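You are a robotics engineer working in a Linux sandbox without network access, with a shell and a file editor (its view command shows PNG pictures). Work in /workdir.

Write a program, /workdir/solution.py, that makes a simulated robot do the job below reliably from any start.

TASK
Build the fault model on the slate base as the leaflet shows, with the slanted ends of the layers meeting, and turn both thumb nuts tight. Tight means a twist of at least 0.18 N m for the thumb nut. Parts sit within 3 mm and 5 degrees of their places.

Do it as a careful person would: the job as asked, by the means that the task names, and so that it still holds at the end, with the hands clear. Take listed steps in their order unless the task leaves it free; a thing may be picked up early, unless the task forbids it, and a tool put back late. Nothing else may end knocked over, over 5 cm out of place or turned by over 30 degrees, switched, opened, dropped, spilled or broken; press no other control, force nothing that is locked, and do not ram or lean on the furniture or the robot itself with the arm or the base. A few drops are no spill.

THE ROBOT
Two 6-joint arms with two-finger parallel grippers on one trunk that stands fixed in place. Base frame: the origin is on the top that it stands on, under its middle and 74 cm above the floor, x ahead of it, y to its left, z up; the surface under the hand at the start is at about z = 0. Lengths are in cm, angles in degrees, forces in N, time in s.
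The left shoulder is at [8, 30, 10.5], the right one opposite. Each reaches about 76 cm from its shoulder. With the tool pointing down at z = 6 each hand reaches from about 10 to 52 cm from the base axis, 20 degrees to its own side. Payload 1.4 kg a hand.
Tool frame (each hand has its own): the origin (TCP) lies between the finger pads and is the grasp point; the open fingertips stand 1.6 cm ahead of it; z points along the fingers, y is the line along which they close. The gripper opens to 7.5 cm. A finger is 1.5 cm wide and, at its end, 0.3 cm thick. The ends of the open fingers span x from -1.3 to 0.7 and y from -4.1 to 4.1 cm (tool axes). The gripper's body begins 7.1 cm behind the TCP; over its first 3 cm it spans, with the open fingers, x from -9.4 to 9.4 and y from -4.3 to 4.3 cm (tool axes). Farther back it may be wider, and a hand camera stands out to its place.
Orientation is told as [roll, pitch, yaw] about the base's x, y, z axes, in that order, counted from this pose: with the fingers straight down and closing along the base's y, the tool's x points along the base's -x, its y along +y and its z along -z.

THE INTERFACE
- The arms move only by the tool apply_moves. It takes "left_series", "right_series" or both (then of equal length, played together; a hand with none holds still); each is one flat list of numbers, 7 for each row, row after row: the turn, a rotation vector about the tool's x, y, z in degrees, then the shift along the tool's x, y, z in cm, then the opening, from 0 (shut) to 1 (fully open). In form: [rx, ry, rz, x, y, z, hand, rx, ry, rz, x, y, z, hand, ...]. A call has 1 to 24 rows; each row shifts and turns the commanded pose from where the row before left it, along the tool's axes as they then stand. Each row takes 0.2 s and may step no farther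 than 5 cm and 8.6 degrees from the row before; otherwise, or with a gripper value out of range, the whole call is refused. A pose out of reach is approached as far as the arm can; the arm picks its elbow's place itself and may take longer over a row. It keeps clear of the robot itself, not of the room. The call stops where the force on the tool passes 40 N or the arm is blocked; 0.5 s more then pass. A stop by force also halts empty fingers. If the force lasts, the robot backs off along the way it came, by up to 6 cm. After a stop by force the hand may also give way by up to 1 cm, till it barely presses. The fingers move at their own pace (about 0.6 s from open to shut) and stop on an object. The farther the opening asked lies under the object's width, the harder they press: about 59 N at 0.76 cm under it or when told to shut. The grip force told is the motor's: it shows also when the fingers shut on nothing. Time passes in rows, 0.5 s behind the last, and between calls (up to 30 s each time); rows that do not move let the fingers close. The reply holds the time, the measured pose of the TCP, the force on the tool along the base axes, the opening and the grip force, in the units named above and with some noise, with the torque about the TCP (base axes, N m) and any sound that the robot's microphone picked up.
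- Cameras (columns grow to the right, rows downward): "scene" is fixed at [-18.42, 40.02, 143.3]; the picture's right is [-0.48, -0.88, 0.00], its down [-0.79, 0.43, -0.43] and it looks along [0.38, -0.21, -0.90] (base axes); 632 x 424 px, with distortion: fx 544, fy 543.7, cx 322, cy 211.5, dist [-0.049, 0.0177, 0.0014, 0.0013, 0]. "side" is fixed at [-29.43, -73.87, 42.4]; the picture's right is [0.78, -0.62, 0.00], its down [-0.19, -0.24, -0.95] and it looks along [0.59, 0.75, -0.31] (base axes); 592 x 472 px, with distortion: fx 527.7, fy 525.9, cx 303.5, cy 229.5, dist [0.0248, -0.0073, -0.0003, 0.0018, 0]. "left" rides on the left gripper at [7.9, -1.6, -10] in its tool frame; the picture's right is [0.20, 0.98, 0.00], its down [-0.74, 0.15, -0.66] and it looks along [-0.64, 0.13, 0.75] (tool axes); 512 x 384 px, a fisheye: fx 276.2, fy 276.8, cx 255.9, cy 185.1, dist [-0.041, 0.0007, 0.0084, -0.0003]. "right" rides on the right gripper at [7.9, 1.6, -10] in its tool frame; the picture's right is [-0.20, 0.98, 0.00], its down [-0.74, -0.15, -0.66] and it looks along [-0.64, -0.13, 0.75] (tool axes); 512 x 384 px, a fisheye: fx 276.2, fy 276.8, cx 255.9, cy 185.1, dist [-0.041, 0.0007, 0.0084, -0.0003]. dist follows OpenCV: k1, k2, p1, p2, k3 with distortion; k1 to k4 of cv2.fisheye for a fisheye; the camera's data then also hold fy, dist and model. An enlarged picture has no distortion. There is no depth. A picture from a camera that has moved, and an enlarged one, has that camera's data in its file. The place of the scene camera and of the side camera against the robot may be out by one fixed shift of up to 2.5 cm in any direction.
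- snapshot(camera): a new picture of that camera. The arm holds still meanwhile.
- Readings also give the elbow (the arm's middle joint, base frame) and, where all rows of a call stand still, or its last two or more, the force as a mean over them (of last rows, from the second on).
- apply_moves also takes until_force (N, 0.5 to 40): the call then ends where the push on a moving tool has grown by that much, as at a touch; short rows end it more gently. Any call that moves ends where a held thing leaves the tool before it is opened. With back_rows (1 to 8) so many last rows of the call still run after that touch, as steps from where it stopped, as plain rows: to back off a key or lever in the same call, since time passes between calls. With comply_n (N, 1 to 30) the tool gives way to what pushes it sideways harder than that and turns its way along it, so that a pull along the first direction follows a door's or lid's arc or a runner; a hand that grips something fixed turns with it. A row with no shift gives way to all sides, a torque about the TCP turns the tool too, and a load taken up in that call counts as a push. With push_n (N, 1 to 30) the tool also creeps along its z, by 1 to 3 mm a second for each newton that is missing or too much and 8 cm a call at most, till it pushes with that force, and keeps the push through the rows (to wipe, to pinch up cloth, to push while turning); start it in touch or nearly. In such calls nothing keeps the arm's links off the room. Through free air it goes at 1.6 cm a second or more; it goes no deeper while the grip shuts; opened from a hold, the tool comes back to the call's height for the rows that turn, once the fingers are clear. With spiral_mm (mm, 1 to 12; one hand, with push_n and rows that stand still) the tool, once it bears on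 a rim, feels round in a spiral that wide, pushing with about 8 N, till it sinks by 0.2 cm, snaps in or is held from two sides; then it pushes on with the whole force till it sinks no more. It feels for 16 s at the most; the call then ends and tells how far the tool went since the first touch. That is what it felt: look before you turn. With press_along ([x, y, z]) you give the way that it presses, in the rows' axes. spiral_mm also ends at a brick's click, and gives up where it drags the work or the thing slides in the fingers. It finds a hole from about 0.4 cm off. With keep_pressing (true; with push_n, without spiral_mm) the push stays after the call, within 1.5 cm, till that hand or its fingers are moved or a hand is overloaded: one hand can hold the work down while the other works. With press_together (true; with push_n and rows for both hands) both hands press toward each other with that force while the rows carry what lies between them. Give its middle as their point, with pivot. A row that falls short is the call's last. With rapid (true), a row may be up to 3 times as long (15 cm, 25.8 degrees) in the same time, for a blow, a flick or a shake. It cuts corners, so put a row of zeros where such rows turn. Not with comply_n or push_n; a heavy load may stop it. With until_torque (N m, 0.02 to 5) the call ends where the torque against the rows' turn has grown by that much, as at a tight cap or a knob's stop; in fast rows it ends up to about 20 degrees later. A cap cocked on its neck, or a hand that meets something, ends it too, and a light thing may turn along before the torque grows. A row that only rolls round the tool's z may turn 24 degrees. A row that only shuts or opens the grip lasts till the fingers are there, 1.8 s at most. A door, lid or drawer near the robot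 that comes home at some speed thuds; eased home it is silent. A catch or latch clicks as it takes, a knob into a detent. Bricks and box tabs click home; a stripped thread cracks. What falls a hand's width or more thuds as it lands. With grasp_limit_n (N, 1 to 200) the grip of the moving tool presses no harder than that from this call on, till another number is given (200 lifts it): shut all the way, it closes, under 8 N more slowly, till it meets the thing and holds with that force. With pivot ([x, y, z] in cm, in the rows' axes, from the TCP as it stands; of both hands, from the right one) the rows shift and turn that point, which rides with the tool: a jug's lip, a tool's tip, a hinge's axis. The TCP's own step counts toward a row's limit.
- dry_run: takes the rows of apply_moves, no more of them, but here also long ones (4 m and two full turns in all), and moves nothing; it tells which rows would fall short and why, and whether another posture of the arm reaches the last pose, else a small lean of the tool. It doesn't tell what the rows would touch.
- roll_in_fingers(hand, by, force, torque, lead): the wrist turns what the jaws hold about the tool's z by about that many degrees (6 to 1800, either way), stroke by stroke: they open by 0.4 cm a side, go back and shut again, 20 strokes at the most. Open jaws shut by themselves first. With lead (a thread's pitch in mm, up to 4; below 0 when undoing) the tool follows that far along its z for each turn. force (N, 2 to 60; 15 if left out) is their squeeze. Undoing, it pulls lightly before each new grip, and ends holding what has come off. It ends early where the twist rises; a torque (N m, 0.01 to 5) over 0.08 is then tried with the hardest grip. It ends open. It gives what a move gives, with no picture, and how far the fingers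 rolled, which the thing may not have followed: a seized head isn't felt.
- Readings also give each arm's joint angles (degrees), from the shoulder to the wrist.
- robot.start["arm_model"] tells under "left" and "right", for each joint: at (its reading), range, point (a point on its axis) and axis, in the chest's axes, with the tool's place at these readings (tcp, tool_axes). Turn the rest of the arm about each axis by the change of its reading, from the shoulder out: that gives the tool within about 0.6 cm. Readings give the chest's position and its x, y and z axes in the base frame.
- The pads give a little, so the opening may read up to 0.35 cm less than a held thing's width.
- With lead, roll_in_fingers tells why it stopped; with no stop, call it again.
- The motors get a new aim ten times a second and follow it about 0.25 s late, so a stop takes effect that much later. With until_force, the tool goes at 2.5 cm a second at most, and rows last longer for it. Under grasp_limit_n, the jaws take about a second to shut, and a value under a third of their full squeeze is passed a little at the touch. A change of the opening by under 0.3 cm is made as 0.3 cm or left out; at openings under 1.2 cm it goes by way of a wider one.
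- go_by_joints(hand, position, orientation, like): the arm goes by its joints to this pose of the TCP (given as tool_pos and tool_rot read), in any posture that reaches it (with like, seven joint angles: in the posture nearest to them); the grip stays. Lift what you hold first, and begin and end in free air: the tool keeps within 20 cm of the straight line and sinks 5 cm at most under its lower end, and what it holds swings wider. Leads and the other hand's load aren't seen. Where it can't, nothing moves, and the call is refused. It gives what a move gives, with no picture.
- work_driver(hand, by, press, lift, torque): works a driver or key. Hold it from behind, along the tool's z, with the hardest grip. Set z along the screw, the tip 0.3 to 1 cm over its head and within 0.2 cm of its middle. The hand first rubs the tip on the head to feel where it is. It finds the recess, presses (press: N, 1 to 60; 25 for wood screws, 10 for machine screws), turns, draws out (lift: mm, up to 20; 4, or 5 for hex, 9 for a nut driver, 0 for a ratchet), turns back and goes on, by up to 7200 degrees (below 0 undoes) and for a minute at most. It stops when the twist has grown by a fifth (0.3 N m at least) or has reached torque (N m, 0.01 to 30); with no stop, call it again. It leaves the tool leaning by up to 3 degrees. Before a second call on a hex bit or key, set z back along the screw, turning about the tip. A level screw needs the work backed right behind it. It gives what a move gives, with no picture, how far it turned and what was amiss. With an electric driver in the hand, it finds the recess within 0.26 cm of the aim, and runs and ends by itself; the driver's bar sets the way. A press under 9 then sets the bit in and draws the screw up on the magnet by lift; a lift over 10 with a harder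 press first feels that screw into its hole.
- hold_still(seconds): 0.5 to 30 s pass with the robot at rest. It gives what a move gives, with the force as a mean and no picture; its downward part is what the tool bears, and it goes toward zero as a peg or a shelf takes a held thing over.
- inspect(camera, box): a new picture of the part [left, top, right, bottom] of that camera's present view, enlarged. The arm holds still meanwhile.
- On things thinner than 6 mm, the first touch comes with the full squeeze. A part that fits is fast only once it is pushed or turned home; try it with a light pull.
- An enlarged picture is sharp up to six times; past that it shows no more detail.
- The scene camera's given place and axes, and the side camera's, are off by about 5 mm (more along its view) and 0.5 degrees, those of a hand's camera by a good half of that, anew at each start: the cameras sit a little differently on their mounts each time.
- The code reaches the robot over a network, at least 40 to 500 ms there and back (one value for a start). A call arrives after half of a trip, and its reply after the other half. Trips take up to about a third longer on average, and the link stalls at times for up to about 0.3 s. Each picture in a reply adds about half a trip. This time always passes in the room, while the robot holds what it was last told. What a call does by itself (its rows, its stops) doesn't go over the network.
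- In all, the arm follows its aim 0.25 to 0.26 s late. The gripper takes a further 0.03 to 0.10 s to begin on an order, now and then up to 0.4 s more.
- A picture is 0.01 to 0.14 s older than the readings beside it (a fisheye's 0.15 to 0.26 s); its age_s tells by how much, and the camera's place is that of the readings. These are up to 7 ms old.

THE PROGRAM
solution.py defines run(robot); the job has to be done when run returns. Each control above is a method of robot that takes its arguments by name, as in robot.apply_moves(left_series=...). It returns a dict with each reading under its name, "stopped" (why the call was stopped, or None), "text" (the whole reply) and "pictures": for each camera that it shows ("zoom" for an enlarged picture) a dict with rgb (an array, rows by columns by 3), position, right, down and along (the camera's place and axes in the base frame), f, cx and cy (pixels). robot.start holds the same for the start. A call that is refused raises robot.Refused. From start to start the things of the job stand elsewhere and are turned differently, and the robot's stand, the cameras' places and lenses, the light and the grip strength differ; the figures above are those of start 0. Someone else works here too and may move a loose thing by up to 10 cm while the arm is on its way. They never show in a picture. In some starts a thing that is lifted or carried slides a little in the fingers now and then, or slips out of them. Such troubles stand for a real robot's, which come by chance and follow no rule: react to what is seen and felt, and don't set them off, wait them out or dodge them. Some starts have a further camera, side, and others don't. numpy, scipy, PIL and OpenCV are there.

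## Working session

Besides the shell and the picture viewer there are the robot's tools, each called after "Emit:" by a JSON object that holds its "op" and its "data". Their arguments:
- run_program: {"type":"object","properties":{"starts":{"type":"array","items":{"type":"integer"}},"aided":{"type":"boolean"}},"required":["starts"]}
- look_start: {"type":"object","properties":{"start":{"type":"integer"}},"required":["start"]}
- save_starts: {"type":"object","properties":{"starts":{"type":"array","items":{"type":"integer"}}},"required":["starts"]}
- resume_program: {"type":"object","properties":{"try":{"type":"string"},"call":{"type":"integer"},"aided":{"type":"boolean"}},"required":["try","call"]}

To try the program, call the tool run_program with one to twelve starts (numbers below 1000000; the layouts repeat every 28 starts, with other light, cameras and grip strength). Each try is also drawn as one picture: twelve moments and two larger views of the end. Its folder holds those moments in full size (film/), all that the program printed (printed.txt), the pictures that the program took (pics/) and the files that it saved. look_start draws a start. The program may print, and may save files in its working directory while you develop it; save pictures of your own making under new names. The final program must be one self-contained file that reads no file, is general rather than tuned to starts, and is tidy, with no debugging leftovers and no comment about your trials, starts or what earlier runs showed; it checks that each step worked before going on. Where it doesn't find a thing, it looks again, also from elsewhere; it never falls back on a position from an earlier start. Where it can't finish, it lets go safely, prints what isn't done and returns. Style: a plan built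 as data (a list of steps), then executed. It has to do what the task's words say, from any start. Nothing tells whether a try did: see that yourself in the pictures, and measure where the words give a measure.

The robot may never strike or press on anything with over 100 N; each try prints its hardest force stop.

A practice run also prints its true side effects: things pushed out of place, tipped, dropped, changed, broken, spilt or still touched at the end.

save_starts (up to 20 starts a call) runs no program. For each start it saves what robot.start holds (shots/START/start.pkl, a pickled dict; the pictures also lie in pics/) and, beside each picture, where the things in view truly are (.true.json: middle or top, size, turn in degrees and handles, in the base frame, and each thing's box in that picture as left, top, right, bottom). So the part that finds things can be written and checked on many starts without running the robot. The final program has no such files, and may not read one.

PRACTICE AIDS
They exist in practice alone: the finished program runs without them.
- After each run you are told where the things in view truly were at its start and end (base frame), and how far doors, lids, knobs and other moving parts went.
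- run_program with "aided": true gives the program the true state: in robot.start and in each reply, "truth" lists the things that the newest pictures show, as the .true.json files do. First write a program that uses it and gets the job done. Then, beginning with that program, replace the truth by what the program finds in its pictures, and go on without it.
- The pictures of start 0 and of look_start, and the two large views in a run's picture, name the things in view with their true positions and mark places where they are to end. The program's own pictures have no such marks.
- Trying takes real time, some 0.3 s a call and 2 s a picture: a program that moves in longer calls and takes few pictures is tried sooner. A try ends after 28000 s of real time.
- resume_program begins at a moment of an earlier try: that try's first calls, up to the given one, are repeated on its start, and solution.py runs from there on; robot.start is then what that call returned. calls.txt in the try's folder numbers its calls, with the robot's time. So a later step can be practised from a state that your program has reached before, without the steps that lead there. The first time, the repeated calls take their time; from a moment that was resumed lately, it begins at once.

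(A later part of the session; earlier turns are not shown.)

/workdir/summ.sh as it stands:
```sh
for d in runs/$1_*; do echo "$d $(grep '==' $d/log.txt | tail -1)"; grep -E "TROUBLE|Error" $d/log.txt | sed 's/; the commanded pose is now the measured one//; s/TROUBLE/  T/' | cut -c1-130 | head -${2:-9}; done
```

Emit:
{"op": "run_program", "data": {"starts": [220,221,222,223,226,227,231,235], "aided": true}}

```text
start 220: the program ran to its end; ended at 2235 s after 1428 calls; force stops 0; side effects: none; picture: runs/046_start220/film.png
truly, at the start (base frame, cm): slate base middle [37.1, 5.5, 6.7], turned -95.0 degrees; pink layer middle [46.1, 28.3, 1.2], turned -83.0 degrees; red layer middle [14.4, -0.9, 0.8], turned 93.0 degrees; black layer middle [58.6, 46.2, 0.7], turned -126.0 degrees; blue layer middle [27.0, -19.1, 0.8], turned -55.0 degrees; cream layer middle [18.4, 52.7, 1.0], turned 7.0 degrees; green layer middle [14.6, -15.3, 0.7], turned 15.0 degrees; red layer middle [19.1, -36.3, 0.8], turned -149.0 degrees; black layer middle [38.4, 38.7, 0.7], turned -91.0 degrees; blue layer middle [32.0, -39.9, 0.8], turned 142.0 degrees; cream layer middle [20.8, 15.7, 1.0], turned -141.0 degrees; yellow layer middle [42.0, -26.8, 1.2], turned -111.0 degrees; green layer middle [26.5, 33.8, 0.7], turned -115.0 degrees; thumb nut middle [47.9, 13.5, 0.7], turned 88.0 degrees; thumb nut middle [25.1, 3.5, 0.7], turned 180.0 degrees; leaflet middle [62.7, -0.2, 13.3], turned -94.0 degrees
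truly, at the end (base frame, cm): slate base middle [37.1, 5.6, 6.7], turned -95.0 degrees; pink layer middle [37.5, 9.7, 3.4], turned -95.0 degrees; red layer middle [37.5, 10.2, 5.4], turned -95.0 degrees; black layer middle [37.6, 10.5, 6.8], turned -95.0 degrees; blue layer middle [37.6, 10.9, 8.3], turned -95.0 degrees; cream layer middle [37.6, 11.2, 10.1], turned -95.0 degrees; green layer middle [37.7, 11.8, 11.7], turned -96.0 degrees; red layer middle [36.6, -0.6, 3.0], turned -95.0 degrees; black layer middle [36.6, -0.2, 4.4], turned -95.0 degrees; blue layer middle [36.6, 0.1, 5.9], turned -95.0 degrees; cream layer middle [36.6, 0.6, 7.7], turned -95.0 degrees; yellow layer middle [36.7, 1.2, 9.9], turned -94.0 degrees; green layer middle [36.6, 1.4, 11.7], turned -95.0 degrees; thumb nut middle [36.6, 0.4, 13.1], turned 112.0 degrees; thumb nut middle [37.6, 10.7, 13.1], turned 170.0 degrees

start 221: the program ran to its end; ended at 2335 s after 1454 calls; force stops 0; side effects: none; picture: runs/046_start221/film.png
truly, at the start (base frame, cm): slate base middle [30.3, -6.8, 6.7], turned -83.0 degrees; pink layer middle [22.9, 22.7, 1.2], turned 62.0 degrees; red layer middle [34.2, -41.2, 0.8], turned 20.0 degrees; black layer middle [35.6, 25.4, 0.7], turned -61.0 degrees; blue layer middle [43.7, -55.6, 0.8], turned 53.0 degrees; cream layer middle [5.0, 12.4, 1.0], turned -168.0 degrees; green layer middle [44.5, -24.1, 0.7], turned -69.0 degrees; red layer middle [16.5, -19.7, 0.8], turned 31.0 degrees; black layer middle [52.4, 25.6, 0.7], turned 134.0 degrees; blue layer middle [53.1, -40.4, 0.8], turned -170.0 degrees; cream layer middle [22.0, 39.5, 1.0], turned -139.0 degrees; yellow layer middle [45.0, -7.8, 1.2], turned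 -83.0 degrees; green layer middle [14.9, -0.9, 0.7], turned 18.0 degrees; thumb nut middle [25.0, 11.9, 0.7], turned 30.0 degrees; thumb nut middle [43.5, 2.9, 0.7], turned -33.0 degrees; leaflet middle [60.1, -5.9, 13.3], turned -83.0 degrees
truly, at the end (base frame, cm): slate base middle [30.3, -6.7, 6.7], turned -83.0 degrees; pink layer middle [29.7, -2.6, 3.4], turned -84.0 degrees; red layer middle [29.7, -2.1, 5.4], turned -84.0 degrees; black layer middle [29.6, -1.7, 6.8], turned -84.0 degrees; blue layer middle [29.7, -1.4, 8.3], turned -84.0 degrees; cream layer middle [29.6, -1.0, 10.1], turned -84.0 degrees; green layer middle [29.5, -0.5, 11.7], turned -83.0 degrees; red layer middle [31.0, -12.8, 3.0], turned -83.0 degrees; black layer middle [30.9, -12.5, 4.4], turned -83.0 degrees; blue layer middle [30.9, -12.1, 5.9], turned -83.0 degrees; cream layer middle [30.8, -11.6, 7.7], turned -83.0 degrees; yellow layer middle [30.7, -11.1, 9.9], turned -83.0 degrees; green layer middle [30.7, -10.8, 11.7], turned -83.0 degrees; thumb nut middle [29.7, -1.6, 13.1], turned 21.0 degrees; thumb nut middle [30.9, -11.9, 13.1], turned -14.0 degrees; plaster spine middle [22.3, 70.0, 3.0], turned -84.0 degrees

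start 222: the program ran to its end; ended at 2414 s after 1654 calls; force stops 0; side effects: none; picture: runs/046_start222/film.png
truly, at the start (base frame, cm): slate base middle [34.1, -6.2, 6.7], turned -96.0 degrees; pink layer middle [46.2, -3.9, 1.2], turned 70.0 degrees; red layer middle [15.2, -31.3, 0.8], turned -100.0 degrees; black layer middle [31.6, 43.1, 0.7], turned 45.0 degrees; blue layer middle [23.6, -26.7, 0.8], turned -96.0 degrees; cream layer middle [24.4, 30.8, 1.0], turned -63.0 degrees; green layer middle [46.8, -49.2, 0.7], turned -108.0 degrees; red layer middle [33.2, -33.3, 0.8], turned -78.0 degrees; black layer middle [51.9, 30.7, 0.7], turned -84.0 degrees; blue layer middle [14.0, -48.0, 0.8], turned -64.0 degrees; cream layer middle [17.1, 11.2, 1.0], turned -111.0 degrees; yellow layer middle [42.5, -28.8, 1.2], turned 78.0 degrees; green layer middle [52.2, 19.0, 0.7], turned -4.0 degrees; thumb nut middle [20.0, -0.5, 0.7], turned 9.0 degrees; thumb nut middle [12.2, -19.5, 0.7], turned -87.0 degrees; leaflet middle [60.9, -9.0, 13.3], turned -96.0 degrees
truly, at the end (base frame, cm): slate base middle [34.1, -6.2, 6.7], turned -96.0 degrees; pink layer middle [34.6, -2.1, 3.4], turned -96.0 degrees; red layer middle [34.7, -1.6, 5.4], turned -95.0 degrees; black layer middle [34.7, -1.3, 6.8], turned -96.0 degrees; blue layer middle [34.7, -1.0, 8.3], turned -96.0 degrees; cream layer middle [34.7, -0.5, 10.1], turned -96.0 degrees; green layer middle [34.7, -0.1, 11.7], turned -96.0 degrees; red layer middle [33.5, -12.4, 3.0], turned -96.0 degrees; black layer middle [33.5, -12.0, 4.4], turned -97.0 degrees; blue layer middle [33.6, -11.6, 5.9], turned -97.0 degrees; cream layer middle [33.5, -11.2, 7.7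], turned -94.0 degrees; yellow layer middle [33.6, -10.6, 9.9], turned -95.0 degrees; green layer middle [33.7, -10.3, 11.7], turned -96.0 degrees; thumb nut middle [33.6, -11.4, 13.1], turned -8.0 degrees; thumb nut middle [34.7, -1.0, 13.1], turned -93.0 degrees; plaster spine middle [41.0, 73.2, 3.0], turned -96.0 degrees

start 223: the program ran to its end; ended at 2133 s after 1379 calls; force stops 0; side effects: none; picture: runs/046_start223/film.png
truly, at the start (base frame, cm): slate base middle [34.9, 22.4, 6.7], turned -93.0 degrees; pink layer middle [34.9, 47.9, 1.2], turned -105.0 degrees; red layer middle [15.1, -11.4, 0.8], turned 149.0 degrees; black layer middle [58.8, 57.5, 0.7], turned 147.0 degrees; blue layer middle [24.6, 0.4, 0.8], turned -93.0 degrees; cream layer middle [8.0, 54.5, 1.0], turned 137.0 degrees; green layer middle [15.5, -0.6, 0.7], turned 89.0 degrees; red layer middle [32.1, 2.4, 0.8], turned -105.0 degrees; black layer middle [17.4, 33.4, 0.7], turned -137.0 degrees; blue layer middle [45.0, -7.0, 0.8], turned -175.0 degrees; cream layer middle [19.5, 17.4, 1.0], turned 133.0 degrees; yellow layer middle [30.6, -18.9, 1.2], turned -37.0 degrees; green layer middle [46.8, 30.0, 0.7], turned 83.0 degrees; thumb nut middle [44.6, 12.8, 0.7], turned 146.0 degrees; thumb nut middle [38.7, 1.0, 0.7], turned -25.0 degrees; leaflet middle [61.8, 23.1, 13.3], turned -91.0 degrees
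truly, at the end (base frame, cm): slate base middle [34.9, 22.4, 6.7], turned -93.0 degrees; pink layer middle [35.1, 26.5, 3.4], turned -93.0 degrees; red layer middle [35.1, 27.0, 5.4], turned -93.0 degrees; black layer middle [35.2, 27.5, 6.8], turned -94.0 degrees; blue layer middle [35.1, 27.7, 8.3], turned -93.0 degrees; cream layer middle [35.2, 28.0, 10.1], turned -93.0 degrees; green layer middle [35.3, 28.5, 11.7], turned -92.0 degrees; red layer middle [34.6, 16.3, 3.0], turned -94.0 degrees; black layer middle [34.6, 16.6, 4.4], turned -94.0 degrees; blue layer middle [34.6, 16.9, 5.9], turned -94.0 degrees; cream layer middle [34.7, 17.3, 7.7], turned -93.0 degrees; yellow layer middle [34.7, 18.0, 9.9], turned -94.0 degrees; green layer middle [34.6, 18.2, 11.7], turned -91.0 degrees; thumb nut middle [35.2, 27.6, 13.1], turned -116.0 degrees; thumb nut middle [34.6, 17.2, 13.1], turned -30.0 degrees; binding bar middle [21.4, -91.7, 4.7], turned -93.0 degrees

start 226: the program ran to its end; ended at 4966 s after 3713 calls; force stops 0; side effects: none; picture: runs/046_start226/film.png
truly, at the start (base frame, cm): slate base middle [33.3, -15.6, 6.7], turned -82.0 degrees; pink layer middle [25.7, 23.4, 1.2], turned -118.0 degrees; red layer middle [38.0, -64.9, 0.8], turned 89.0 degrees; black layer middle [46.3, 20.1, 0.7], turned -177.0 degrees; blue layer middle [16.4, -43.9, 0.8], turned 102.0 degrees; cream layer middle [4.5, 12.2, 1.0], turned 163.0 degrees; green layer middle [46.5, -45.0, 0.7], turned -158.0 degrees; red layer middle [26.3, -38.9, 0.8], turned -39.0 degrees; black layer middle [29.7, 5.7, 0.7], turned 19.0 degrees; blue layer middle [30.5, -50.8, 0.8], turned 25.0 degrees; cream layer middle [19.8, -24.5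, 1.0], turned 121.0 degrees; yellow layer middle [47.0, -23.0, 1.2], turned -87.0 degrees; green layer middle [43.6, -8.3, 0.7], turned 93.0 degrees; thumb nut middle [40.3, 5.4, 0.7], turned -160.0 degrees; thumb nut middle [15.5, -9.3, 0.7], turned 177.0 degrees; leaflet middle [61.3, -17.4, 13.3], turned -85.0 degrees
truly, at the end (base frame, cm): slate base middle [33.3, -15.6, 6.7], turned -82.0 degrees; pink layer middle [32.8, -11.6, 3.4], turned -82.0 degrees; red layer middle [32.7, -11.0, 5.4], turned -82.0 degrees; black layer middle [32.6, -10.6, 6.8], turned -82.0 degrees; blue layer middle [32.6, -10.3, 8.3], turned -81.0 degrees; cream layer middle [32.5, -9.9, 10.1], turned -82.0 degrees; green layer middle [32.4, -9.4, 11.7], turned -82.0 degrees; red layer middle [34.2, -21.7, 3.0], turned -82.0 degrees; black layer middle [34.1, -21.4, 4.5], turned -82.0 degrees; blue layer middle [34.1, -21.0, 5.9], turned -82.0 degrees; cream layer middle [34.0, -20.6, 7.7], turned -82.0 degrees; yellow layer middle [33.9, -19.9, 9.9], turned -82.0 degrees; green layer middle [33.8, -19.7, 11.8], turned -82.0 degrees; thumb nut middle [39.6, -9.5, 1.1], turned -111.0 degrees; thumb nut middle [32.6, -10.5, 13.1], turned 129.0 degrees; plaster spine middle [23.8, 61.2, 3.0], turned -84.0 degrees

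start 227: the program ran to its end; ended at 2809 s after 1627 calls; force stops 0; side effects: none; picture: runs/046_start227/film.png
truly, at the start (base frame, cm): slate base middle [36.4, 7.2, 6.7], turned 91.0 degrees; pink layer middle [51.6, 40.2, 1.2], turned 170.0 degrees; red layer middle [24.9, -39.1, 0.8], turned 119.0 degrees; black layer middle [33.6, 36.7, 0.7], turned 164.0 degrees; blue layer middle [22.1, 1.5, 0.8], turned -24.0 degrees; cream layer middle [15.1, 52.5, 1.0], turned -61.0 degrees; green layer middle [43.5, -26.9, 0.7], turned -77.0 degrees; red layer middle [20.5, -11.6, 0.8], turned 107.0 degrees; black layer middle [36.4, 57.4, 0.7], turned -109.0 degrees; blue layer middle [42.8, -13.5, 0.8], turned 85.0 degrees; cream layer middle [47.3, 8.4, 1.0], turned 81.0 degrees; yellow layer middle [34.5, -17.3, 1.2], turned -82.0 degrees; green layer middle [7.9, 13.2, 0.7], turned -24.0 degrees; thumb nut middle [26.1, 24.8, 0.7], turned -134.0 degrees; thumb nut middle [21.9, -20.1, 0.7], turned -20.0 degrees; leaflet middle [61.9, 7.8, 13.3], turned -90.0 degrees
truly, at the end (base frame, cm): slate base middle [36.4, 7.2, 6.7], turned 91.0 degrees; pink layer middle [36.4, 3.1, 3.4], turned 90.0 degrees; red layer middle [36.4, 2.5, 5.4], turned 91.0 degrees; black layer middle [36.4, 2.1, 6.8], turned 91.0 degrees; blue layer middle [36.5, 1.9, 8.3], turned 91.0 degrees; cream layer middle [36.4, 1.5, 10.1], turned 91.0 degrees; green layer middle [36.4, 1.0, 11.7], turned 92.0 degrees; red layer middle [36.2, 13.4, 3.0], turned 91.0 degrees; black layer middle [36.3, 13.0, 4.4], turned 91.0 degrees; blue layer middle [36.2, 12.6, 5.9], turned 91.0 degrees; cream layer middle [36.3, 12.3, 7.7], turned 91.0 degrees; yellow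 layer middle [36.3, 11.7, 9.9], turned 91.0 degrees; green layer middle [36.3, 11.4, 11.7], turned 91.0 degrees; thumb nut middle [36.5, 2.0, 13.1], turned -23.0 degrees; thumb nut middle [36.3, 12.4, 13.1], turned -83.0 degrees

start 231: the program ran to its end; ended at 2013 s after 1447 calls; force stops 10, the hardest at 47 N; side effects: none; picture: runs/046_start231/film.png
truly, at the start (base frame, cm): slate base middle [36.9, -13.8, 6.7], turned -82.0 degrees; pink layer middle [44.4, 10.5, 1.2], turned 16.0 degrees; red layer middle [45.4, -55.2, 0.8], turned -154.0 degrees; black layer middle [52.7, 25.7, 0.7], turned -140.0 degrees; blue layer middle [35.3, -43.3, 0.8], turned -59.0 degrees; cream layer middle [12.6, 8.5, 1.0], turned 20.0 degrees; green layer middle [22.6, -35.7, 0.7], turned 69.0 degrees; red layer middle [47.3, -39.3, 0.8], turned 130.0 degrees; black layer middle [28.4, 34.4, 0.7], turned 9.0 degrees; blue layer middle [22.0, -48.3, 0.8], turned 0.0 degrees; cream layer middle [31.0, 7.5, 1.0], turned 66.0 degrees; yellow layer middle [21.5, -15.7, 1.2], turned 175.0 degrees; green layer middle [20.6, -4.4, 0.7], turned 0.0 degrees; thumb nut middle [10.1, -9.3, 0.7], turned -27.0 degrees; thumb nut middle [50.7, -14.9, 0.7], turned -175.0 degrees; leaflet middle [64.8, -14.5, 13.3], turned -87.0 degrees
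truly, at the end (base frame, cm): slate base middle [17.6, -53.5, 6.7], turned -42.0 degrees; pink layer middle [14.5, -50.7, 3.4], turned -42.0 degrees; red layer middle [14.1, -50.4, 5.4], turned -42.0 degrees; black layer middle [13.8, -50.1, 6.9], turned -42.0 degrees; blue layer middle [13.6, -49.9, 8.3], turned -42.0 degrees; cream layer middle [13.3, -49.7, 10.1], turned -43.0 degrees; green layer middle [13.0, -49.4, 11.8], turned -42.0 degrees; red layer middle [22.1, -57.6, 3.0], turned -42.0 degrees; black layer middle [21.9, -57.4, 4.5], turned -41.0 degrees; blue layer middle [21.6, -57.2, 5.9], turned -40.0 degrees; cream layer middle [21.2, -56.9, 7.7], turned -40.0 degrees; yellow layer middle [20.8, -56.4, 9.9], turned -41.0 degrees; green layer middle [20.7, -56.3, 11.8], turned -42.0 degrees; thumb nut middle [13.8, -50.0, 13.6], turned -118.0 degrees; thumb nut middle [23.9, -41.7, 0.7], turned 104.0 degrees; plaster spine middle [27.6, 64.9, 3.0], turned -84.0 degrees

start 235: the program ran to its end; ended at 1944 s after 1127 calls; force stops 0; side effects: none; picture: runs/046_start235/film.png
truly, at the start (base frame, cm): slate base middle [36.3, 3.2, 6.7], turned -87.0 degrees; pink layer middle [36.1, 30.0, 1.2], turned -89.0 degrees; red layer middle [32.1, -31.1, 0.8], turned 102.0 degrees; black layer middle [35.4, 44.2, 0.7], turned -69.0 degrees; blue layer middle [20.1, -34.7, 0.8], turned 116.0 degrees; cream layer middle [17.8, 37.3, 1.0], turned 133.0 degrees; green layer middle [50.9, -36.6, 0.7], turned 136.0 degrees; red layer middle [17.0, -0.7, 0.8], turned -154.0 degrees; black layer middle [16.4, 18.6, 0.7], turned -94.0 degrees; blue layer middle [34.6, -18.6, 0.8], turned 4.0 degrees; cream layer middle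 [27.3, 24.3, 1.0], turned -79.0 degrees; yellow layer middle [50.7, -20.3, 1.2], turned -107.0 degrees; green layer middle [44.4, 27.2, 0.7], turned -99.0 degrees; thumb nut middle [7.0, -11.0, 0.7], turned -124.0 degrees; thumb nut middle [25.7, 6.6, 0.7], turned -25.0 degrees; leaflet middle [59.9, 10.4, 13.3], turned -87.0 degrees
truly, at the end (base frame, cm): slate base middle [36.3, 3.2, 6.7], turned -87.0 degrees; pink layer middle [36.1, 7.3, 3.4], turned -87.0 degrees; red layer middle [36.1, 7.8, 5.4], turned -87.0 degrees; black layer middle [36.1, 8.2, 6.8], turned -87.0 degrees; blue layer middle [36.1, 8.5, 8.3], turned -88.0 degrees; cream layer middle [36.0, 8.9, 10.1], turned -88.0 degrees; green layer middle [36.0, 9.4, 11.7], turned -88.0 degrees; red layer middle [36.5, -2.9, 3.0], turned -87.0 degrees; black layer middle [36.5, -2.7, 4.4], turned -86.0 degrees; blue layer middle [36.4, -2.3, 5.9], turned -86.0 degrees; cream layer middle [36.4, -1.8, 7.7], turned -87.0 degrees; yellow layer middle [36.5, -1.3, 9.9], turned -87.0 degrees; green layer middle [36.4, -0.9, 11.7], turned -86.0 degrees; thumb nut middle [36.5, -2.0, 13.1], turned -110.0 degrees; thumb nut middle [36.0, 8.4, 13.1], turned -10.0 degrees
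```

```bash
cd /workdir && ls && wc -l src/*.py && ./summ.sh 046 | tail -80
```

```text
__pycache__
ba.py
build.sh
col.py
cp.py
dev.py
ed.py
fake.py
final.py
guard.pkl
guard3.pkl
keep
lg.sh
log.txt
mont.py
pics
plan_test.py
runs
shots
solution.py
src
src_024
src_029
src_030
src_041
src_042
src_045
start0
stats.py
summ.sh
t_cal.py
t_fail.py
t_find.py
t_first.py
t_guard.py
t_guard2.py
t_guard3.py
t_guard4.py
t_mk.py
t_odd.py
t_over.py
t_room.py
tab.py
tl.py
   156 src/a_geom.py
    60 src/b_cam.py
   297 src/c_shapes.py
   228 src/d_fit.py
    88 src/e_room.py
   191 src/f_calib.py
   336 src/g_arm.py
   216 src/h_room.py
   345 src/i_afind.py
    82 src/i_calibrate.py
   340 src/j_skills.py
   126 src/k_layers.py
   157 src/l_nuts.py
   101 src/m_plan.py
    40 src/x_base.py
    27 src/x_col.py
    91 src/x_dev.py
    30 src/x_drop.py
    31 src/x_exp1.py
    32 src/x_exp10.py
    36 src/x_exp11.py
    38 src/x_exp12.py
    15 src/x_exp13.py
    22 src/x_exp14.py
    28 src/x_exp2.py
    38 src/x_exp3.py
    52 src/x_exp4.py
    21 src/x_exp5.py
    25 src/x_exp6.py
    45 src/x_exp7.py
    27 src/x_exp8.py
    15 src/x_exp9.py
    22 src/x_res.py
  3358 total
runs/046_start220 == take the hands clear 0 2224.7 real 4439
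  T 221.3 the left arm was stopped: the held thing left the tool
  T 556.0 the left arm was stopped: the held thing left the tool
  T 686.9 the left arm was stopped: the held thing left the tool
  T 908.0 the left arm was stopped: the held thing left the tool
  T 997.3 the right black layer is not as it seemed
  T 1108.8 the right arm was stopped: the held thing left the tool
  T 1215.2 the right arm was stopped: the held thing left the tool
  T 1310.6 the right arm was stopped: the held thing left the tool
  T 1339.7 the right yellow layer is not as it seemed
runs/046_start221 == take the hands clear 0 2325.1 real 4545
  T 205.2 the right arm was stopped: the held thing left the tool
  T 465.3 the left arm was stopped: the held thing left the tool
  T 618.3 the left green layer is not as it seemed
  T 718.7 the left arm was stopped: the held thing left the tool
  T 965.2 the right arm was stopped: the held thing left the tool
  T 1260.1 the right arm was stopped: the held thing left the tool
  T 1395.0 the right arm was stopped: the held thing left the tool
  T 1723.4 the right arm was stopped: the held thing left the tool
  T 1842.1 the right arm was stopped: the held thing left the tool
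runs/046_start222 == take the hands clear 0 2405.0 real 5299
  T 174.4 something is in the way of the right hand
  T 199.0 the right arm was stopped: the held thing left the tool
  T 360.0 the left arm was stopped: the held thing left the tool
  T 382.2 the left red layer is not in its place
  T 491.0 the left arm was stopped: the held thing left the tool
  T 603.5 the left arm was stopped: the held thing left the tool
  T 740.5 the left arm was stopped: stopped in row 4 (left hand): the held thing left the tool
  T 792.6 the left cream layer lies badly in the fingers
  T 904.4 the right arm was stopped: the held thing left the tool
runs/046_start223 == take the hands clear 0 2123.7 real 4544
  T 190.4 the left arm was stopped: the held thing left the tool
  T 378.5 the left arm was stopped: the held thing left the tool
  T 432.9 the left arm was stopped: the held thing left the tool
  T 564.6 the left arm was stopped: the held thing left the tool
  T 803.2 the right arm was stopped: the held thing left the tool
  T 1004.5 the right arm was stopped: the held thing left the tool
  T 1155.8 the right arm was stopped: the held thing left the tool
  T 1226.8 the right arm was stopped: out of reach
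  T 1543.3 the left arm was stopped: the held thing left the tool
runs/046_start226 == take the hands clear 0 4964.8 real 8981
  T 199.0 the left arm was stopped: the held thing left the tool
  T 492.1 the right arm was stopped: the held thing left the tool
  T 779.2 the right arm was stopped: the held thing left the tool
  T 1000.0 the right arm was stopped: the held thing left the tool
  T 1052.8 the right arm was stopped: the held thing left the tool
  T 1222.8 the right arm was stopped: the held thing left the tool
  T 1577.2 the right arm was stopped: the held thing left the tool
  T 1662.0 the right cream layer is not as it seemed
  T 1731.8 the right cream layer is not as it seemed
runs/046_start227 == take the hands clear 0 2798.5 real 5303
  T 205.7 the right arm was stopped: the held thing left the tool
  T 503.3 the place for the left red layer is no longer free
  T 521.2 the right arm was stopped: the held thing left the tool
  T 625.9 the left red layer is out of reach
  T 920.3 the right arm was stopped: the held thing left the tool
  T 1081.3 the left arm was stopped: the held thing left the tool
  T 1301.5 the left arm was stopped: the held thing left the tool
  T 1699.0 the left arm was stopped: the held thing left the tool
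  T 1945.9 the left arm was stopped: the held thing left the tool
runs/046_start231 == take the hands clear 0 2012.0 real 4732
  T 141.2 the left pink layer is not as it seemed
  T 173.0 the left arm was stopped: the held thing left the tool
  T 344.0 the left arm was stopped: the held thing left the tool
  T 475.4 the right arm was stopped: the held thing left the tool
  T 773.2 the right arm was stopped: the held thing left the tool
  T 1021.0 the right arm was stopped: the held thing left the tool
  T 1219.0 the right arm was stopped: the held thing left the tool
  T 1313.5 the left arm was stopped: the held thing left the tool
  T 1472.7 the right arm was stopped: the held thing left the tool
runs/046_start235 == take the hands clear 0 1933.9 real 3962
  T 166.8 the left arm was stopped: the held thing left the tool
  T 270.4 the right arm was stopped: the held thing left the tool
  T 411.5 the left arm was stopped: the held thing left the tool
  T 662.4 the left arm was stopped: the held thing left the tool
  T 847.5 the right arm was stopped: stopped in row 10 (right hand): the held thing left the tool
  T 1114.9 the right arm was stopped: the held thing left the tool
  T 1680.0 the right arm was stopped: the held thing left the tool
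```

```bash
cd /workdir && cat src/l_nuts.py src/m_plan.py
```

```text
# ---------------------------------------------------------------- the thumb nuts

NUT_OPEN = 4.2
NUT_HOVER = 2.5
PITCH = 0.1
TWIST_AIM, TWIST_ENOUGH = 0.38, 0.27


class Swing:
    """How the nearer arm holds a nut on an inner rod, and how far it can turn it in one stroke."""

    def __init__(self, room, side):
        self.rod = apply(room.base.T, (side * INNER_ROD, 0, 0))
        self.arm = arm = min(room.arms, key=lambda arm: arm.polar(shift(*self.rod))[1])
        self.bearing = arm.polar(shift(*self.rod))[0]
        obstacles = room.fixtures + room.bodies([room.base] + room.layers + room.nuts)

        def free(grasp, heading):
            poses = [self.at(height, heading) @ grasp for height in (MODEL_TOP, INNER_TOP)]
            return min(map(arm.margin, poses)) > SPARE + 1 and arm.leeway(poses, hand_balls(NUT_OPEN), obstacles) > 1.0

        ways = []
        for lean in (20, 30, 40):
            grasp = grasp_pose(-0.1, 0.3, lean)
            ends = [way * max([0, *itertools.takewhile(lambda angle: free(grasp, way * angle), range(0, 86, 5))])
                    for way in (1, -1)]
            ways.append((ends[0] - ends[1] - 2 * lean, ends, grasp))
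        _, (self.first, self.last), self.grasp = max(ways, key=lambda way: way[0])
        if self.first - self.last < 30:
            raise Trouble("no hand can turn a nut on that rod")

    def at(self, height, heading):
        """The pose of a nut on the rod."""
        return flat(*self.rod[:2], self.bearing + 180 + heading, height)

    def arc(self, height, start, end, grasp, step=8.3):
        headings = np.linspace(start, end, 1 + math.ceil(abs(end - start) / step))
        return [self.at(height, heading) @ grasp for heading in headings[1:]]


def see_nut_in_hand(room, arm):
    view = room.close_up(room.snapshot(arm), (arm.tool @ inv(arm.grasp))[:3, 3] - 0.7 * UP, 3.8)
    check_load(room, view)
    arm.grasp = turn(z=-yaw_of(arm.grasp)) @ arm.grasp
    return view


def set_nut_on(room, side):
    swing = Swing(room, side)
    arm = swing.arm
    if not any(nut.spot for nut in room.nuts):
        find(room, next(nut for nut in room.nuts if not nut.base))
    nut = min((nut for nut in room.nuts if nut.spot), key=lambda nut: arm.polar(nut.T)[1])
    fetch(room, nut, arm, all_round(arm, nut, swing.grasp))
    arm.grasp = turn(z=-yaw_of(arm.grasp)) @ arm.grasp
    for heading in (0.7 * swing.first, 0.2 * swing.first, 0.5 * swing.first, 0.0):
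        def at(depth):
            T = swing.at(INNER_TOP - depth, heading)
            return arm.eased(T @ arm.grasp, T[:3, 3])

        arm.travel(at(-NUT_HOVER), 1.0)
        aim_at_rods(room, arm)
        view, stud = see_nut_in_hand(room, arm), Stud(side)
        fit = room.fit(view, room.base, room.base.spot, leeway(0, 0, 0, 0.15, 0.15, 0), stud)
        if fit.count < 16 or fit.score < stud.clear:
            continue
        swing.rod = view.on_plane(view.pixels(apply(fit.T, stud.middle)), INNER_TOP)[0]
        log("   rod", swing.rod, apply(fit.world, stud.middle), apply(room.base.T, stud.middle), "swing", swing.first, swing.last)  # dev
        come_over(arm, at)
        if feel_in(arm, at, 0.9, 0.22):
            see_nut_in_hand(room, arm)
            height = (arm.tool @ inv(arm.grasp))[2, 3]
            log("   nut at", height)  # dev
            if height < INNER_TOP - 0.2:
                break
        arm.line(at(-NUT_HOVER), 1.0)
    else:
        raise Trouble("the nut doesn't go onto its rod")
    arm.trim = np.zeros(3)
    arm.follow(swing.arc(NUT_STARTS - 0.4, heading, swing.last, arm.grasp))
    arm.set_jaws(NUT_OPEN)
    arm.load, nut.base, nut.seat = None, room.base, shift(side * INNER_ROD, 0, NUT_STARTS)


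def look_at_nut(room, swing, nut):
    """Measure where a nut stands on its rod, and how high."""
    view = room.close_up(room.snapshot(swing.arm), nut.centre, 3.0)
    fit = room.fit(view, nut, Guess(swing.at(nut.seat[2, 3], 0)), leeway(0.3, 0.3, 1, 0.3, 0.3, 0.3))
    if fit.count < 30 or fit.score < nut.shape.clear:
        nut.tumble(nut.centre)
        raise Trouble("the nut is not on its rod")
    log("   nut seen", fit.world[:3, 3], "thought", swing.rod, nut.seat[2, 3])  # dev
    swing.rod, nut.seat[2, 3] = fit.world[:3, 3], np.clip(fit.world[2, 3], MODEL_TOP, NUT_STARTS)


def stroke(room, swing, height):
    """Grip the nut and turn it once, in short steps when it gets hard; gives the heading reached and the twist."""
    arm = swing.arm

    def twist():
        return room.reading[arm.side + "_wrist_torque"][2]

    rows = arm.jaw_row(0.0) + arm.rows(swing.arc(height, swing.first, swing.last, swing.grasp))
    stopped = arm.send(rows, until_torque=0.2)
    heading, most = wrap(yaw_of(arm.tool @ inv(swing.grasp)) - swing.bearing - 180), twist()
    if abs(arm.opening - 2 * NUT_RADIUS) > 0.4:
        raise Trouble("the fingers are off the nut")
    while stopped and most < TWIST_AIM and heading > swing.last + 4:
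        heading -= 8
        arm.follow([swing.at(height, heading) @ swing.grasp])
        most = max(most, twist())
        log("     step", heading, twist())  # dev
    log("   stroke", room.reading["time_s"], stopped, round(heading), round(height, 2), room.reading[arm.side + "_force"], room.reading[arm.side + "_wrist_torque"], arm.opening, room.reading[arm.side + "_gripper_force"])  # dev
    arm.set_jaws(NUT_OPEN)
    return heading, most


def nut_on(room, side):
    return next((nut for nut in room.nuts if nut.base and nut.seat[0, 3] * side > 0), None)


def turn_tight(room, side):
    swing = Swing(room, side)
    arm, nut = swing.arm, nut_on(room, side)
    if gap(arm.tool, swing.at(nut.seat[2, 3], swing.last) @ swing.grasp)[0] > 1.5:
        park(room.other(arm))
        arm.aperture = NUT_OPEN
        arm.travel(arm.eased(swing.at(HOVER + 1, 0) @ swing.grasp), 1.5)
        look_at_nut(room, swing, nut)
        arm.line(swing.at(nut.seat[2, 3], 0) @ swing.grasp, 1.0)
    heading = wrap(yaw_of(arm.tool @ inv(swing.grasp)) - swing.bearing - 180)
    trim, twists = np.zeros(3), [0.0]
    while twists[-1] < TWIST_AIM and min(twists[-2:]) < TWIST_ENOUGH:
        if len(twists) > 50:
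            raise Trouble("the nut doesn't get tight")
        arm.trim = trim
        arm.follow(swing.arc(nut.seat[2, 3], heading, swing.first, swing.grasp))
        if len(twists) % 5 == 1:
            look_at_nut(room, swing, nut)
        height = nut.seat[2, 3]
        arm.settle(swing.at(height, swing.first) @ swing.grasp, 0.15, 0.15, 3)
        trim, arm.trim = arm.trim, np.zeros(3)
        heading, twist = stroke(room, swing, height - 0.05)
        nut.seat[2, 3] = max(MODEL_TOP, height - PITCH * (swing.first - heading) / 360)
        twists.append(twist)
    look_at_nut(room, swing, nut)
    arm.line(arm.eased(shift(z=2.5) @ arm.tool), 1.0)
    if nut.seat[2, 3] > MODEL_TOP + 0.25:
        raise Trouble("the nut binds before it is down")


def fasten(room, side):
    glance(room)
    find(room, room.base, *(nut for nut in room.nuts if nut.tumbled_at is not None))
    if not nut_on(room, side):
        set_nut_on(room, side)
    turn_tight(room, side)
# ---------------------------------------------------------------- the job

ATTEMPTS = 12


def draw_back(room, arm):
    """Open a hand that holds nothing, and lift it straight out of the work."""
    thing = arm.load
    if thing and abs(arm.opening - thing.shape.width) > 0.6:
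        print("The %s has left the fingers." % thing.name)
        arm.load = None
        thing.tumble(arm.tool[:3, 3])
        if thing in room.layers and room.base.placed and not thing.shape.upside_down:
            miss = offset(room.base.T @ thing.shape.seat, arm.tool @ inv(arm.grasp))
            if np.hypot(*miss[3:5]) < 1.0 and abs(miss[2]) < 8 and miss[5] + thing.shape.floor < INNER_TOP:
                thing.base, thing.seat = room.base, thing.shape.seat
    if not arm.load and arm.aperture == 0:
        arm.set_jaws(min(FULL_OPENING, arm.opening + 1.5))
    at_rods = not room.base.placed or np.hypot(*(arm.tool[:2, 3] - room.base.centre[:2])) < 17
    rise = (HOVER if at_rods else LIFT) + FINGER_REACH + 0.5 - arm.tool[2, 3]
    if rise > 0.5:
        arm.trim, start = np.zeros(3), arm.tool
        pivot = (start @ inv(arm.grasp) if arm.load else start)[:3, 3]
        path = [arm.eased(shift(z=z) @ start, pivot + z * UP) for z in np.linspace(0, rise, 2 + int(rise / 1.2))[1:]]
        arm.follow([T for T in path if T is not None])


def refind_load(room, arm):
    """Measure how a thing lies in the fingers, though it may have slid or turned in them."""
    view, grasp = room.snapshot(arm), arm.grasp
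    for angle in (0, 15, -15, 30, -30, 45, -45, 0):
        arm.grasp = grasp @ about(FINGER_REACH * UP, (0, angle, 0, 0, 0, 0))
        if room.see_load(view, 9 * IN_FINGERS):
            return


def recover(room):
    """Get both hands empty and clear of the work, and see anew where things are."""
    room.rest(1.0)
    for arm in room.arms:
        draw_back(room, arm)
    search(room, [room.base])
    for arm in room.arms:
        if arm.load:
            refind_load(room, arm)
            set_down(room, arm)
            park(arm)


def look_round(room):
    for arm in room.arms:
        draw_back(room, arm)
    find(room, room.base, room.leaflet)


def find_parts(room):
    if room.missing():
        search(room, room.missing())


def stand_clear(room):
    for arm in room.arms:
        park(arm)


def make_plan(room):
    """The steps in the leaflet's order, each as its words, what does it, and with what."""
    return ([("find the base and the leaflet", look_round, ())]
            + [("get to know the %s arm" % arm.side, calibrate, (arm,)) for arm in room.arms]
            + [("read the base's label", read_label, ()), ("find the parts", find_parts, ())]
            + [("put the %s on its rods" % layer.name, build_layer, (layer,)) for layer in room.layers]
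            + [("screw the %s thumb nut tight" % name, fasten, (side,)) for name, side in (("left", -1), ("right", 1))]
            + [("take the hands clear", stand_clear, ())])


def perform(room, words, action, arguments):
    """Carry out a step, beginning anew with empty hands after any trouble; whether it worked."""
    for attempt in range(ATTEMPTS):
        log("==", words, attempt, room.reading["time_s"], "real", round(time.time() - DEV["t0"]))  # dev
        try:
            if attempt:
                recover(room)
            action(room, *arguments)
            return True
        except Exception as trouble:
            print("Trouble with the step to %s: %s" % (words, trouble))
            log("TROUBLE", room.reading["time_s"], trouble if isinstance(trouble, Trouble) else traceback.format_exc())  # dev
            checkpoint(room)  # dev
    return False


def run(robot):
    room = Room(robot)
    plan = make_plan(room)
    for number, step in enumerate(plan):
        if not perform(room, *step):
            perform(room, "let go", recover, ())
            print("Not done: " + "; ".join(words for words, _, _ in plan[number:]) + ".")
            return
        checkpoint(room)  # dev
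    print("The fault model is built and both thumb nuts are tight.")
```

```bash
cd /workdir && cat lg.sh; grep -n "thumb nut" runs/046_start231/log.txt | head; awk '/== screw the left thumb nut tight 0/{p=1} p' runs/046_start231/log.txt | cut -c1-220 | head -150
```

```text
for r in "$@"; do echo "---- $r"; grep -v "      fit\|      twin\|^saved\|^PRINT\|in hand\|missing \[\]\|stops so far" runs/$r*/log.txt | cut -c1-170; done
46:    candidate thumb nut 0.99 [ 50.5 -13.5] 0
47:      fit 15 scene thumb nut 0.88 84
48:    identify thumb nut 0.88/0.431 0.88/0.431
49:    candidate thumb nut 0.98 [ 9.5 -8.5] 0
50:      fit 16 scene thumb nut 0.92 84
51:    identify thumb nut 0.92/0.471 0.92/0.471
660:== screw the left thumb nut tight 0 1439.2 real 2257
661:      fit 146 right thumb nut 0.9 43
663:      fit 147 right thumb nut 0.84 50
667:      fit 148 right thumb nut 0.92 39
== screw the left thumb nut tight 0 1439.2 real 2257
      fit 146 right thumb nut 0.9 43
      fit 146 right slate base 0.94 82
      fit 147 right thumb nut 0.84 50
   in hand [-0.1   1.3   0.    0.07  0.04 -0.22] opening 2.46
      fit 148 right slate base 0.85 34
   base local [-0.09 -0.06  0.08  0.02 -0.07  0.02]
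      fit 148 right thumb nut 0.92 39
      fit 149 right thumb nut 0.9 95
      fit 149 right slate base 0.89 34
   rod [35.9  -8.44 13.4 ] [35.9  -8.47 13.42] [35.95 -8.51 13.4 ] swing 85 -85
   feel 0.9 [0.02 0.02 0.41] [1.8, 0.6, 2.7]
      fit 150 right thumb nut 0.88 93
   nut at 12.98460042912814
DROP thumb nut [35.43 -8.67 14.81] rel [-5.11 -0.54 14.81]
PRINT Trouble with the step to screw the left thumb nut tight: the right arm was stopped: the held thing left the tool
TROUBLE 1472.7 the right arm was stopped: the held thing left the tool
saved room26.pkl t 1473.8
== screw the left thumb nut tight 1 1473.8 real 2362
   missing []
      fit 151 right thumb nut 0.63 29
   release raised by 0.2
   !! 1492.5 right stopped in row 17 (right hand): the force on the tool passed its limit at 42 N (the readings are from after the stop); the commanded pose is now the measured one []
LANDED thumb nut [([20.7, -47.1, 14.1], -25.0, 5), ([50.5, -15.2, 0.7], -175.0, 0)] found False
PRINT Trouble with the step to screw the left thumb nut tight: the right arm was stopped: stopped in row 17 (right hand): the force on the tool passed its limit at 42 N (the readings are from after the stop); the command
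TROUBLE 1492.5 the right arm was stopped: stopped in row 17 (right hand): the force on the tool passed its limit at 42 N (the readings are from after the stop); the commanded pose is now the measured one
saved room27.pkl t 1493.7
== screw the left thumb nut tight 2 1493.7 real 2614
   anchor right 0.8 [ 0.42  0.3   1.12  0.04 -0.17 -0.03]
   missing []
      fit 152 right thumb nut 0.64 50
   release raised by 0.21
   !! 1504.7 right stopped in row 17 (right hand): the arm was blocked (hand on something outside); the commanded pose is now the measured one []
PRINT Trouble with the step to screw the left thumb nut tight: the right arm was stopped: stopped in row 17 (right hand): the arm was blocked (hand on something outside); the commanded pose is now the measured one
TROUBLE 1504.7 the right arm was stopped: stopped in row 17 (right hand): the arm was blocked (hand on something outside); the commanded pose is now the measured one
saved room28.pkl t 1505.8
== screw the left thumb nut tight 3 1505.8 real 2765
   anchor right 0.8 [-0.33 -0.21  0.46  0.09  0.12 -0.05]
   missing []
      fit 153 right thumb nut 0.79 21
   release raised by 0.56
   !! 1515.7 right stopped in row 11 (right hand): the force on the tool passed its limit at 42 N (the readings are from after the stop); the commanded pose is now the measured one []
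PRINT Trouble with the step to screw the left thumb nut tight: the right arm was stopped: stopped in row 11 (right hand): the force on the tool passed its limit at 42 N (the readings are from after the stop); the command
TROUBLE 1515.7 the right arm was stopped: stopped in row 11 (right hand): the force on the tool passed its limit at 42 N (the readings are from after the stop); the commanded pose is now the measured one
saved room29.pkl t 1516.8
== screw the left thumb nut tight 4 1516.8 real 2898
   anchor right 0.8 [-0.05 -0.41  0.02 -0.01  0.08 -0.06]
   missing []
      fit 154 right thumb nut 0.88 23
   release raised by 0.41
   !! 1525.6 right stopped in row 9 (right hand): the force on the tool passed its limit at 41 N (the readings are from after the stop); the commanded pose is now the measured one []
PRINT Trouble with the step to screw the left thumb nut tight: the right arm was stopped: stopped in row 9 (right hand): the force on the tool passed its limit at 41 N (the readings are from after the stop); the commande
TROUBLE 1525.6 the right arm was stopped: stopped in row 9 (right hand): the force on the tool passed its limit at 41 N (the readings are from after the stop); the commanded pose is now the measured one
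saved room30.pkl t 1526.7
== screw the left thumb nut tight 5 1526.7 real 3031
   anchor right 0.8 [ 0.08 -0.28  0.22 -0.07 -0.07  0.01]
   missing []
      fit 155 right thumb nut 0.77 26
   release raised by 0.0
   !! 1537.5 right stopped in row 10 (right hand): the force on the tool passed its limit at 47 N (the readings are from after the stop); the commanded pose is now the measured one []
PRINT Trouble with the step to screw the left thumb nut tight: the right arm was stopped: stopped in row 10 (right hand): the force on the tool passed its limit at 47 N (the readings are from after the stop); the command
TROUBLE 1537.5 the right arm was stopped: stopped in row 10 (right hand): the force on the tool passed its limit at 47 N (the readings are from after the stop); the commanded pose is now the measured one
saved room31.pkl t 1538.6
SKIPPED screw the left thumb nut tight
== let go 0 1538.6 real 3183
   anchor right 0.8 [ 0.2  -0.5   0.04 -0.13 -0.06  0.03]
   missing []
      fit 156 right thumb nut 0.93 50
   release raised by 0.49
   !! 1547.5 right stopped in row 12 (right hand): the force on the tool passed its limit at 43 N (the readings are from after the stop); the commanded pose is now the measured one []
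PRINT Trouble with the step to let go: the right arm was stopped: stopped in row 12 (right hand): the force on the tool passed its limit at 43 N (the readings are from after the stop); the commanded pose is now the measu
TROUBLE 1547.5 the right arm was stopped: stopped in row 12 (right hand): the force on the tool passed its limit at 43 N (the readings are from after the stop); the commanded pose is now the measured one
saved room32.pkl t 1548.6
== let go 1 1548.6 real 3296
   anchor right 0.8 [ 0.9  -1.38  0.24 -0.46 -0.25  0.24]
   missing []
      fit 157 right thumb nut 0.89 50
   release raised by 0.42
   !! 1557.9 right stopped in row 12 (right hand): the force on the tool passed its limit at 44 N (the readings are from after the stop); the commanded pose is now the measured one []
PRINT Trouble with the step to let go: the right arm was stopped: stopped in row 12 (right hand): the force on the tool passed its limit at 44 N (the readings are from after the stop); the commanded pose is now the measu
TROUBLE 1557.9 the right arm was stopped: stopped in row 12 (right hand): the force on the tool passed its limit at 44 N (the readings are from after the stop); the commanded pose is now the measured one
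saved room33.pkl t 1558.9
== let go 2 1558.9 real 3407
   anchor right 0.8 [ 0.11 -0.84  0.36 -0.24 -0.07  0.11]
   missing []
      fit 158 right thumb nut 0.91 48
   release raised by 0.37
   !! 1568.3 right stopped in row 12 (right hand): the force on the tool passed its limit at 44 N (the readings are from after the stop); the commanded pose is now the measured one []
PRINT Trouble with the step to let go: the right arm was stopped: stopped in row 12 (right hand): the force on the tool passed its limit at 44 N (the readings are from after the stop); the commanded pose is now the measu
TROUBLE 1568.3 the right arm was stopped: stopped in row 12 (right hand): the force on the tool passed its limit at 44 N (the readings are from after the stop); the commanded pose is now the measured one
saved room34.pkl t 1569.3
== let go 3 1569.3 real 3533
   anchor right 0.8 [ 0.21 -0.74  0.34 -0.27 -0.08  0.11]
   missing []
      fit 159 right thumb nut 0.88 50
   release raised by 0.33
   !! 1578.7 right stopped in row 12 (right hand): the force on the tool passed its limit at 43 N (the readings are from after the stop); the commanded pose is now the measured one []
PRINT Trouble with the step to let go: the right arm was stopped: stopped in row 12 (right hand): the force on the tool passed its limit at 43 N (the readings are from after the stop); the commanded pose is now the measu
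TROUBLE 1578.7 the right arm was stopped: stopped in row 12 (right hand): the force on the tool passed its limit at 43 N (the readings are from after the stop); the commanded pose is now the measured one
saved room35.pkl t 1579.7
== let go 4 1579.7 real 3653
   anchor right 0.8 [ 0.2  -1.17  0.27 -0.32 -0.14  0.14]
   missing []
      fit 160 right thumb nut 0.89 37
   release raised by 0.31
   !! 1589.2 right stopped in row 12 (right hand): the force on the tool passed its limit at 42 N (the readings are from after the stop); the commanded pose is now the measured one []
PRINT Trouble with the step to let go: the right arm was stopped: stopped in row 12 (right hand): the force on the tool passed its limit at 42 N (the readings are from after the stop); the commanded pose is now the measu
TROUBLE 1589.2 the right arm was stopped: stopped in row 12 (right hand): the force on the tool passed its limit at 42 N (the readings are from after the stop); the commanded pose is now the measured one
saved room36.pkl t 1590.3
== let go 5 1590.3 real 3776
   anchor right 0.8 [ 0.16 -0.76  0.26 -0.23 -0.03  0.06]
   missing []
      fit 161 right thumb nut 0.91 49
   release raised by 0.39
   !! 1599.5 right stopped in row 12 (right hand): the force on the tool passed its limit at 43 N (the readings are from after the stop); the commanded pose is now the measured one []
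PRINT Trouble with the step to let go: the right arm was stopped: stopped in row 12 (right hand): the force on the tool passed its limit at 43 N (the readings are from after the stop); the commanded pose is now the measu
TROUBLE 1599.5 the right arm was stopped: stopped in row 12 (right hand): the force on the tool passed its limit at 43 N (the readings are from after the stop); the commanded pose is now the measured one
saved room37.pkl t 1600.6
saved room38.pkl t 1601.7
== screw the right thumb nut tight 0 1601.7 real 3911
   anchor right 1.2 [ 0.26 -0.64  0.81 -0.24 -0.06  0.1 ]
      fit 162 right thumb nut 0.89 43
      fit 162 right slate base 0.02 70
      fit 163 right thumb nut 0.88 51
   in hand [-0.85  0.14 -0.    0.02  0.07 -0.14] opening 2.51
   !! 1622.0 right None ['heard: thud']
DROP thumb nut [ 42.38 -16.1   16.8 ] rel [ 3.23  5.28 16.8 ]
PRINT Trouble with the step to screw the right thumb nut tight: the right arm was stopped: the held thing left the tool
TROUBLE 1624.5 the right arm was stopped: the held thing left the tool
saved room39.pkl t 1625.6
== screw the right thumb nut tight 1 1625.6 real 3972
PRINT The thumb nut has left the fingers.
      fit 164 scene thumb nut 0.83 123
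    make out thumb nut [ 53.9  -14.6    0.72] 1.23/0.83U [ 53.68 -15.29   1.98] 31
    candidate thumb nut 0.42 [  4. -72.] 0
      fit 165 scene thumb nut 0.18 105
    identify thumb nut 0.14/-0.305 0.18/-0.270
    candidate thumb nut 0.42 [44.5 90.5] 0
      fit 166 scene thumb nut 0.32 66
    identify thumb nut 0.31/-0.138 0.32/-0.125
   missing ['thumb nut']
LANDED thumb nut [([13.8, -50.0, 13.6], -118.0, 0), ([54.1, -15.4, 1.3], -24.0, 151)] found True
    candidate thumb nut 0.43 [44.5 90.5] 0
      fit 167 scene thumb nut 0.32 103
    identify thumb nut 0.32/-0.126 0.32/-0.130
    candidate thumb nut 0.42 [  4. -72.] 0
      fit 168 scene thumb nut 0.17 105
    identify thumb nut 0.09/-0.359 0.17/-0.283
      fit 169 right thumb nut 0.83 179
      fit 169 right thumb nut 0.69 105
```

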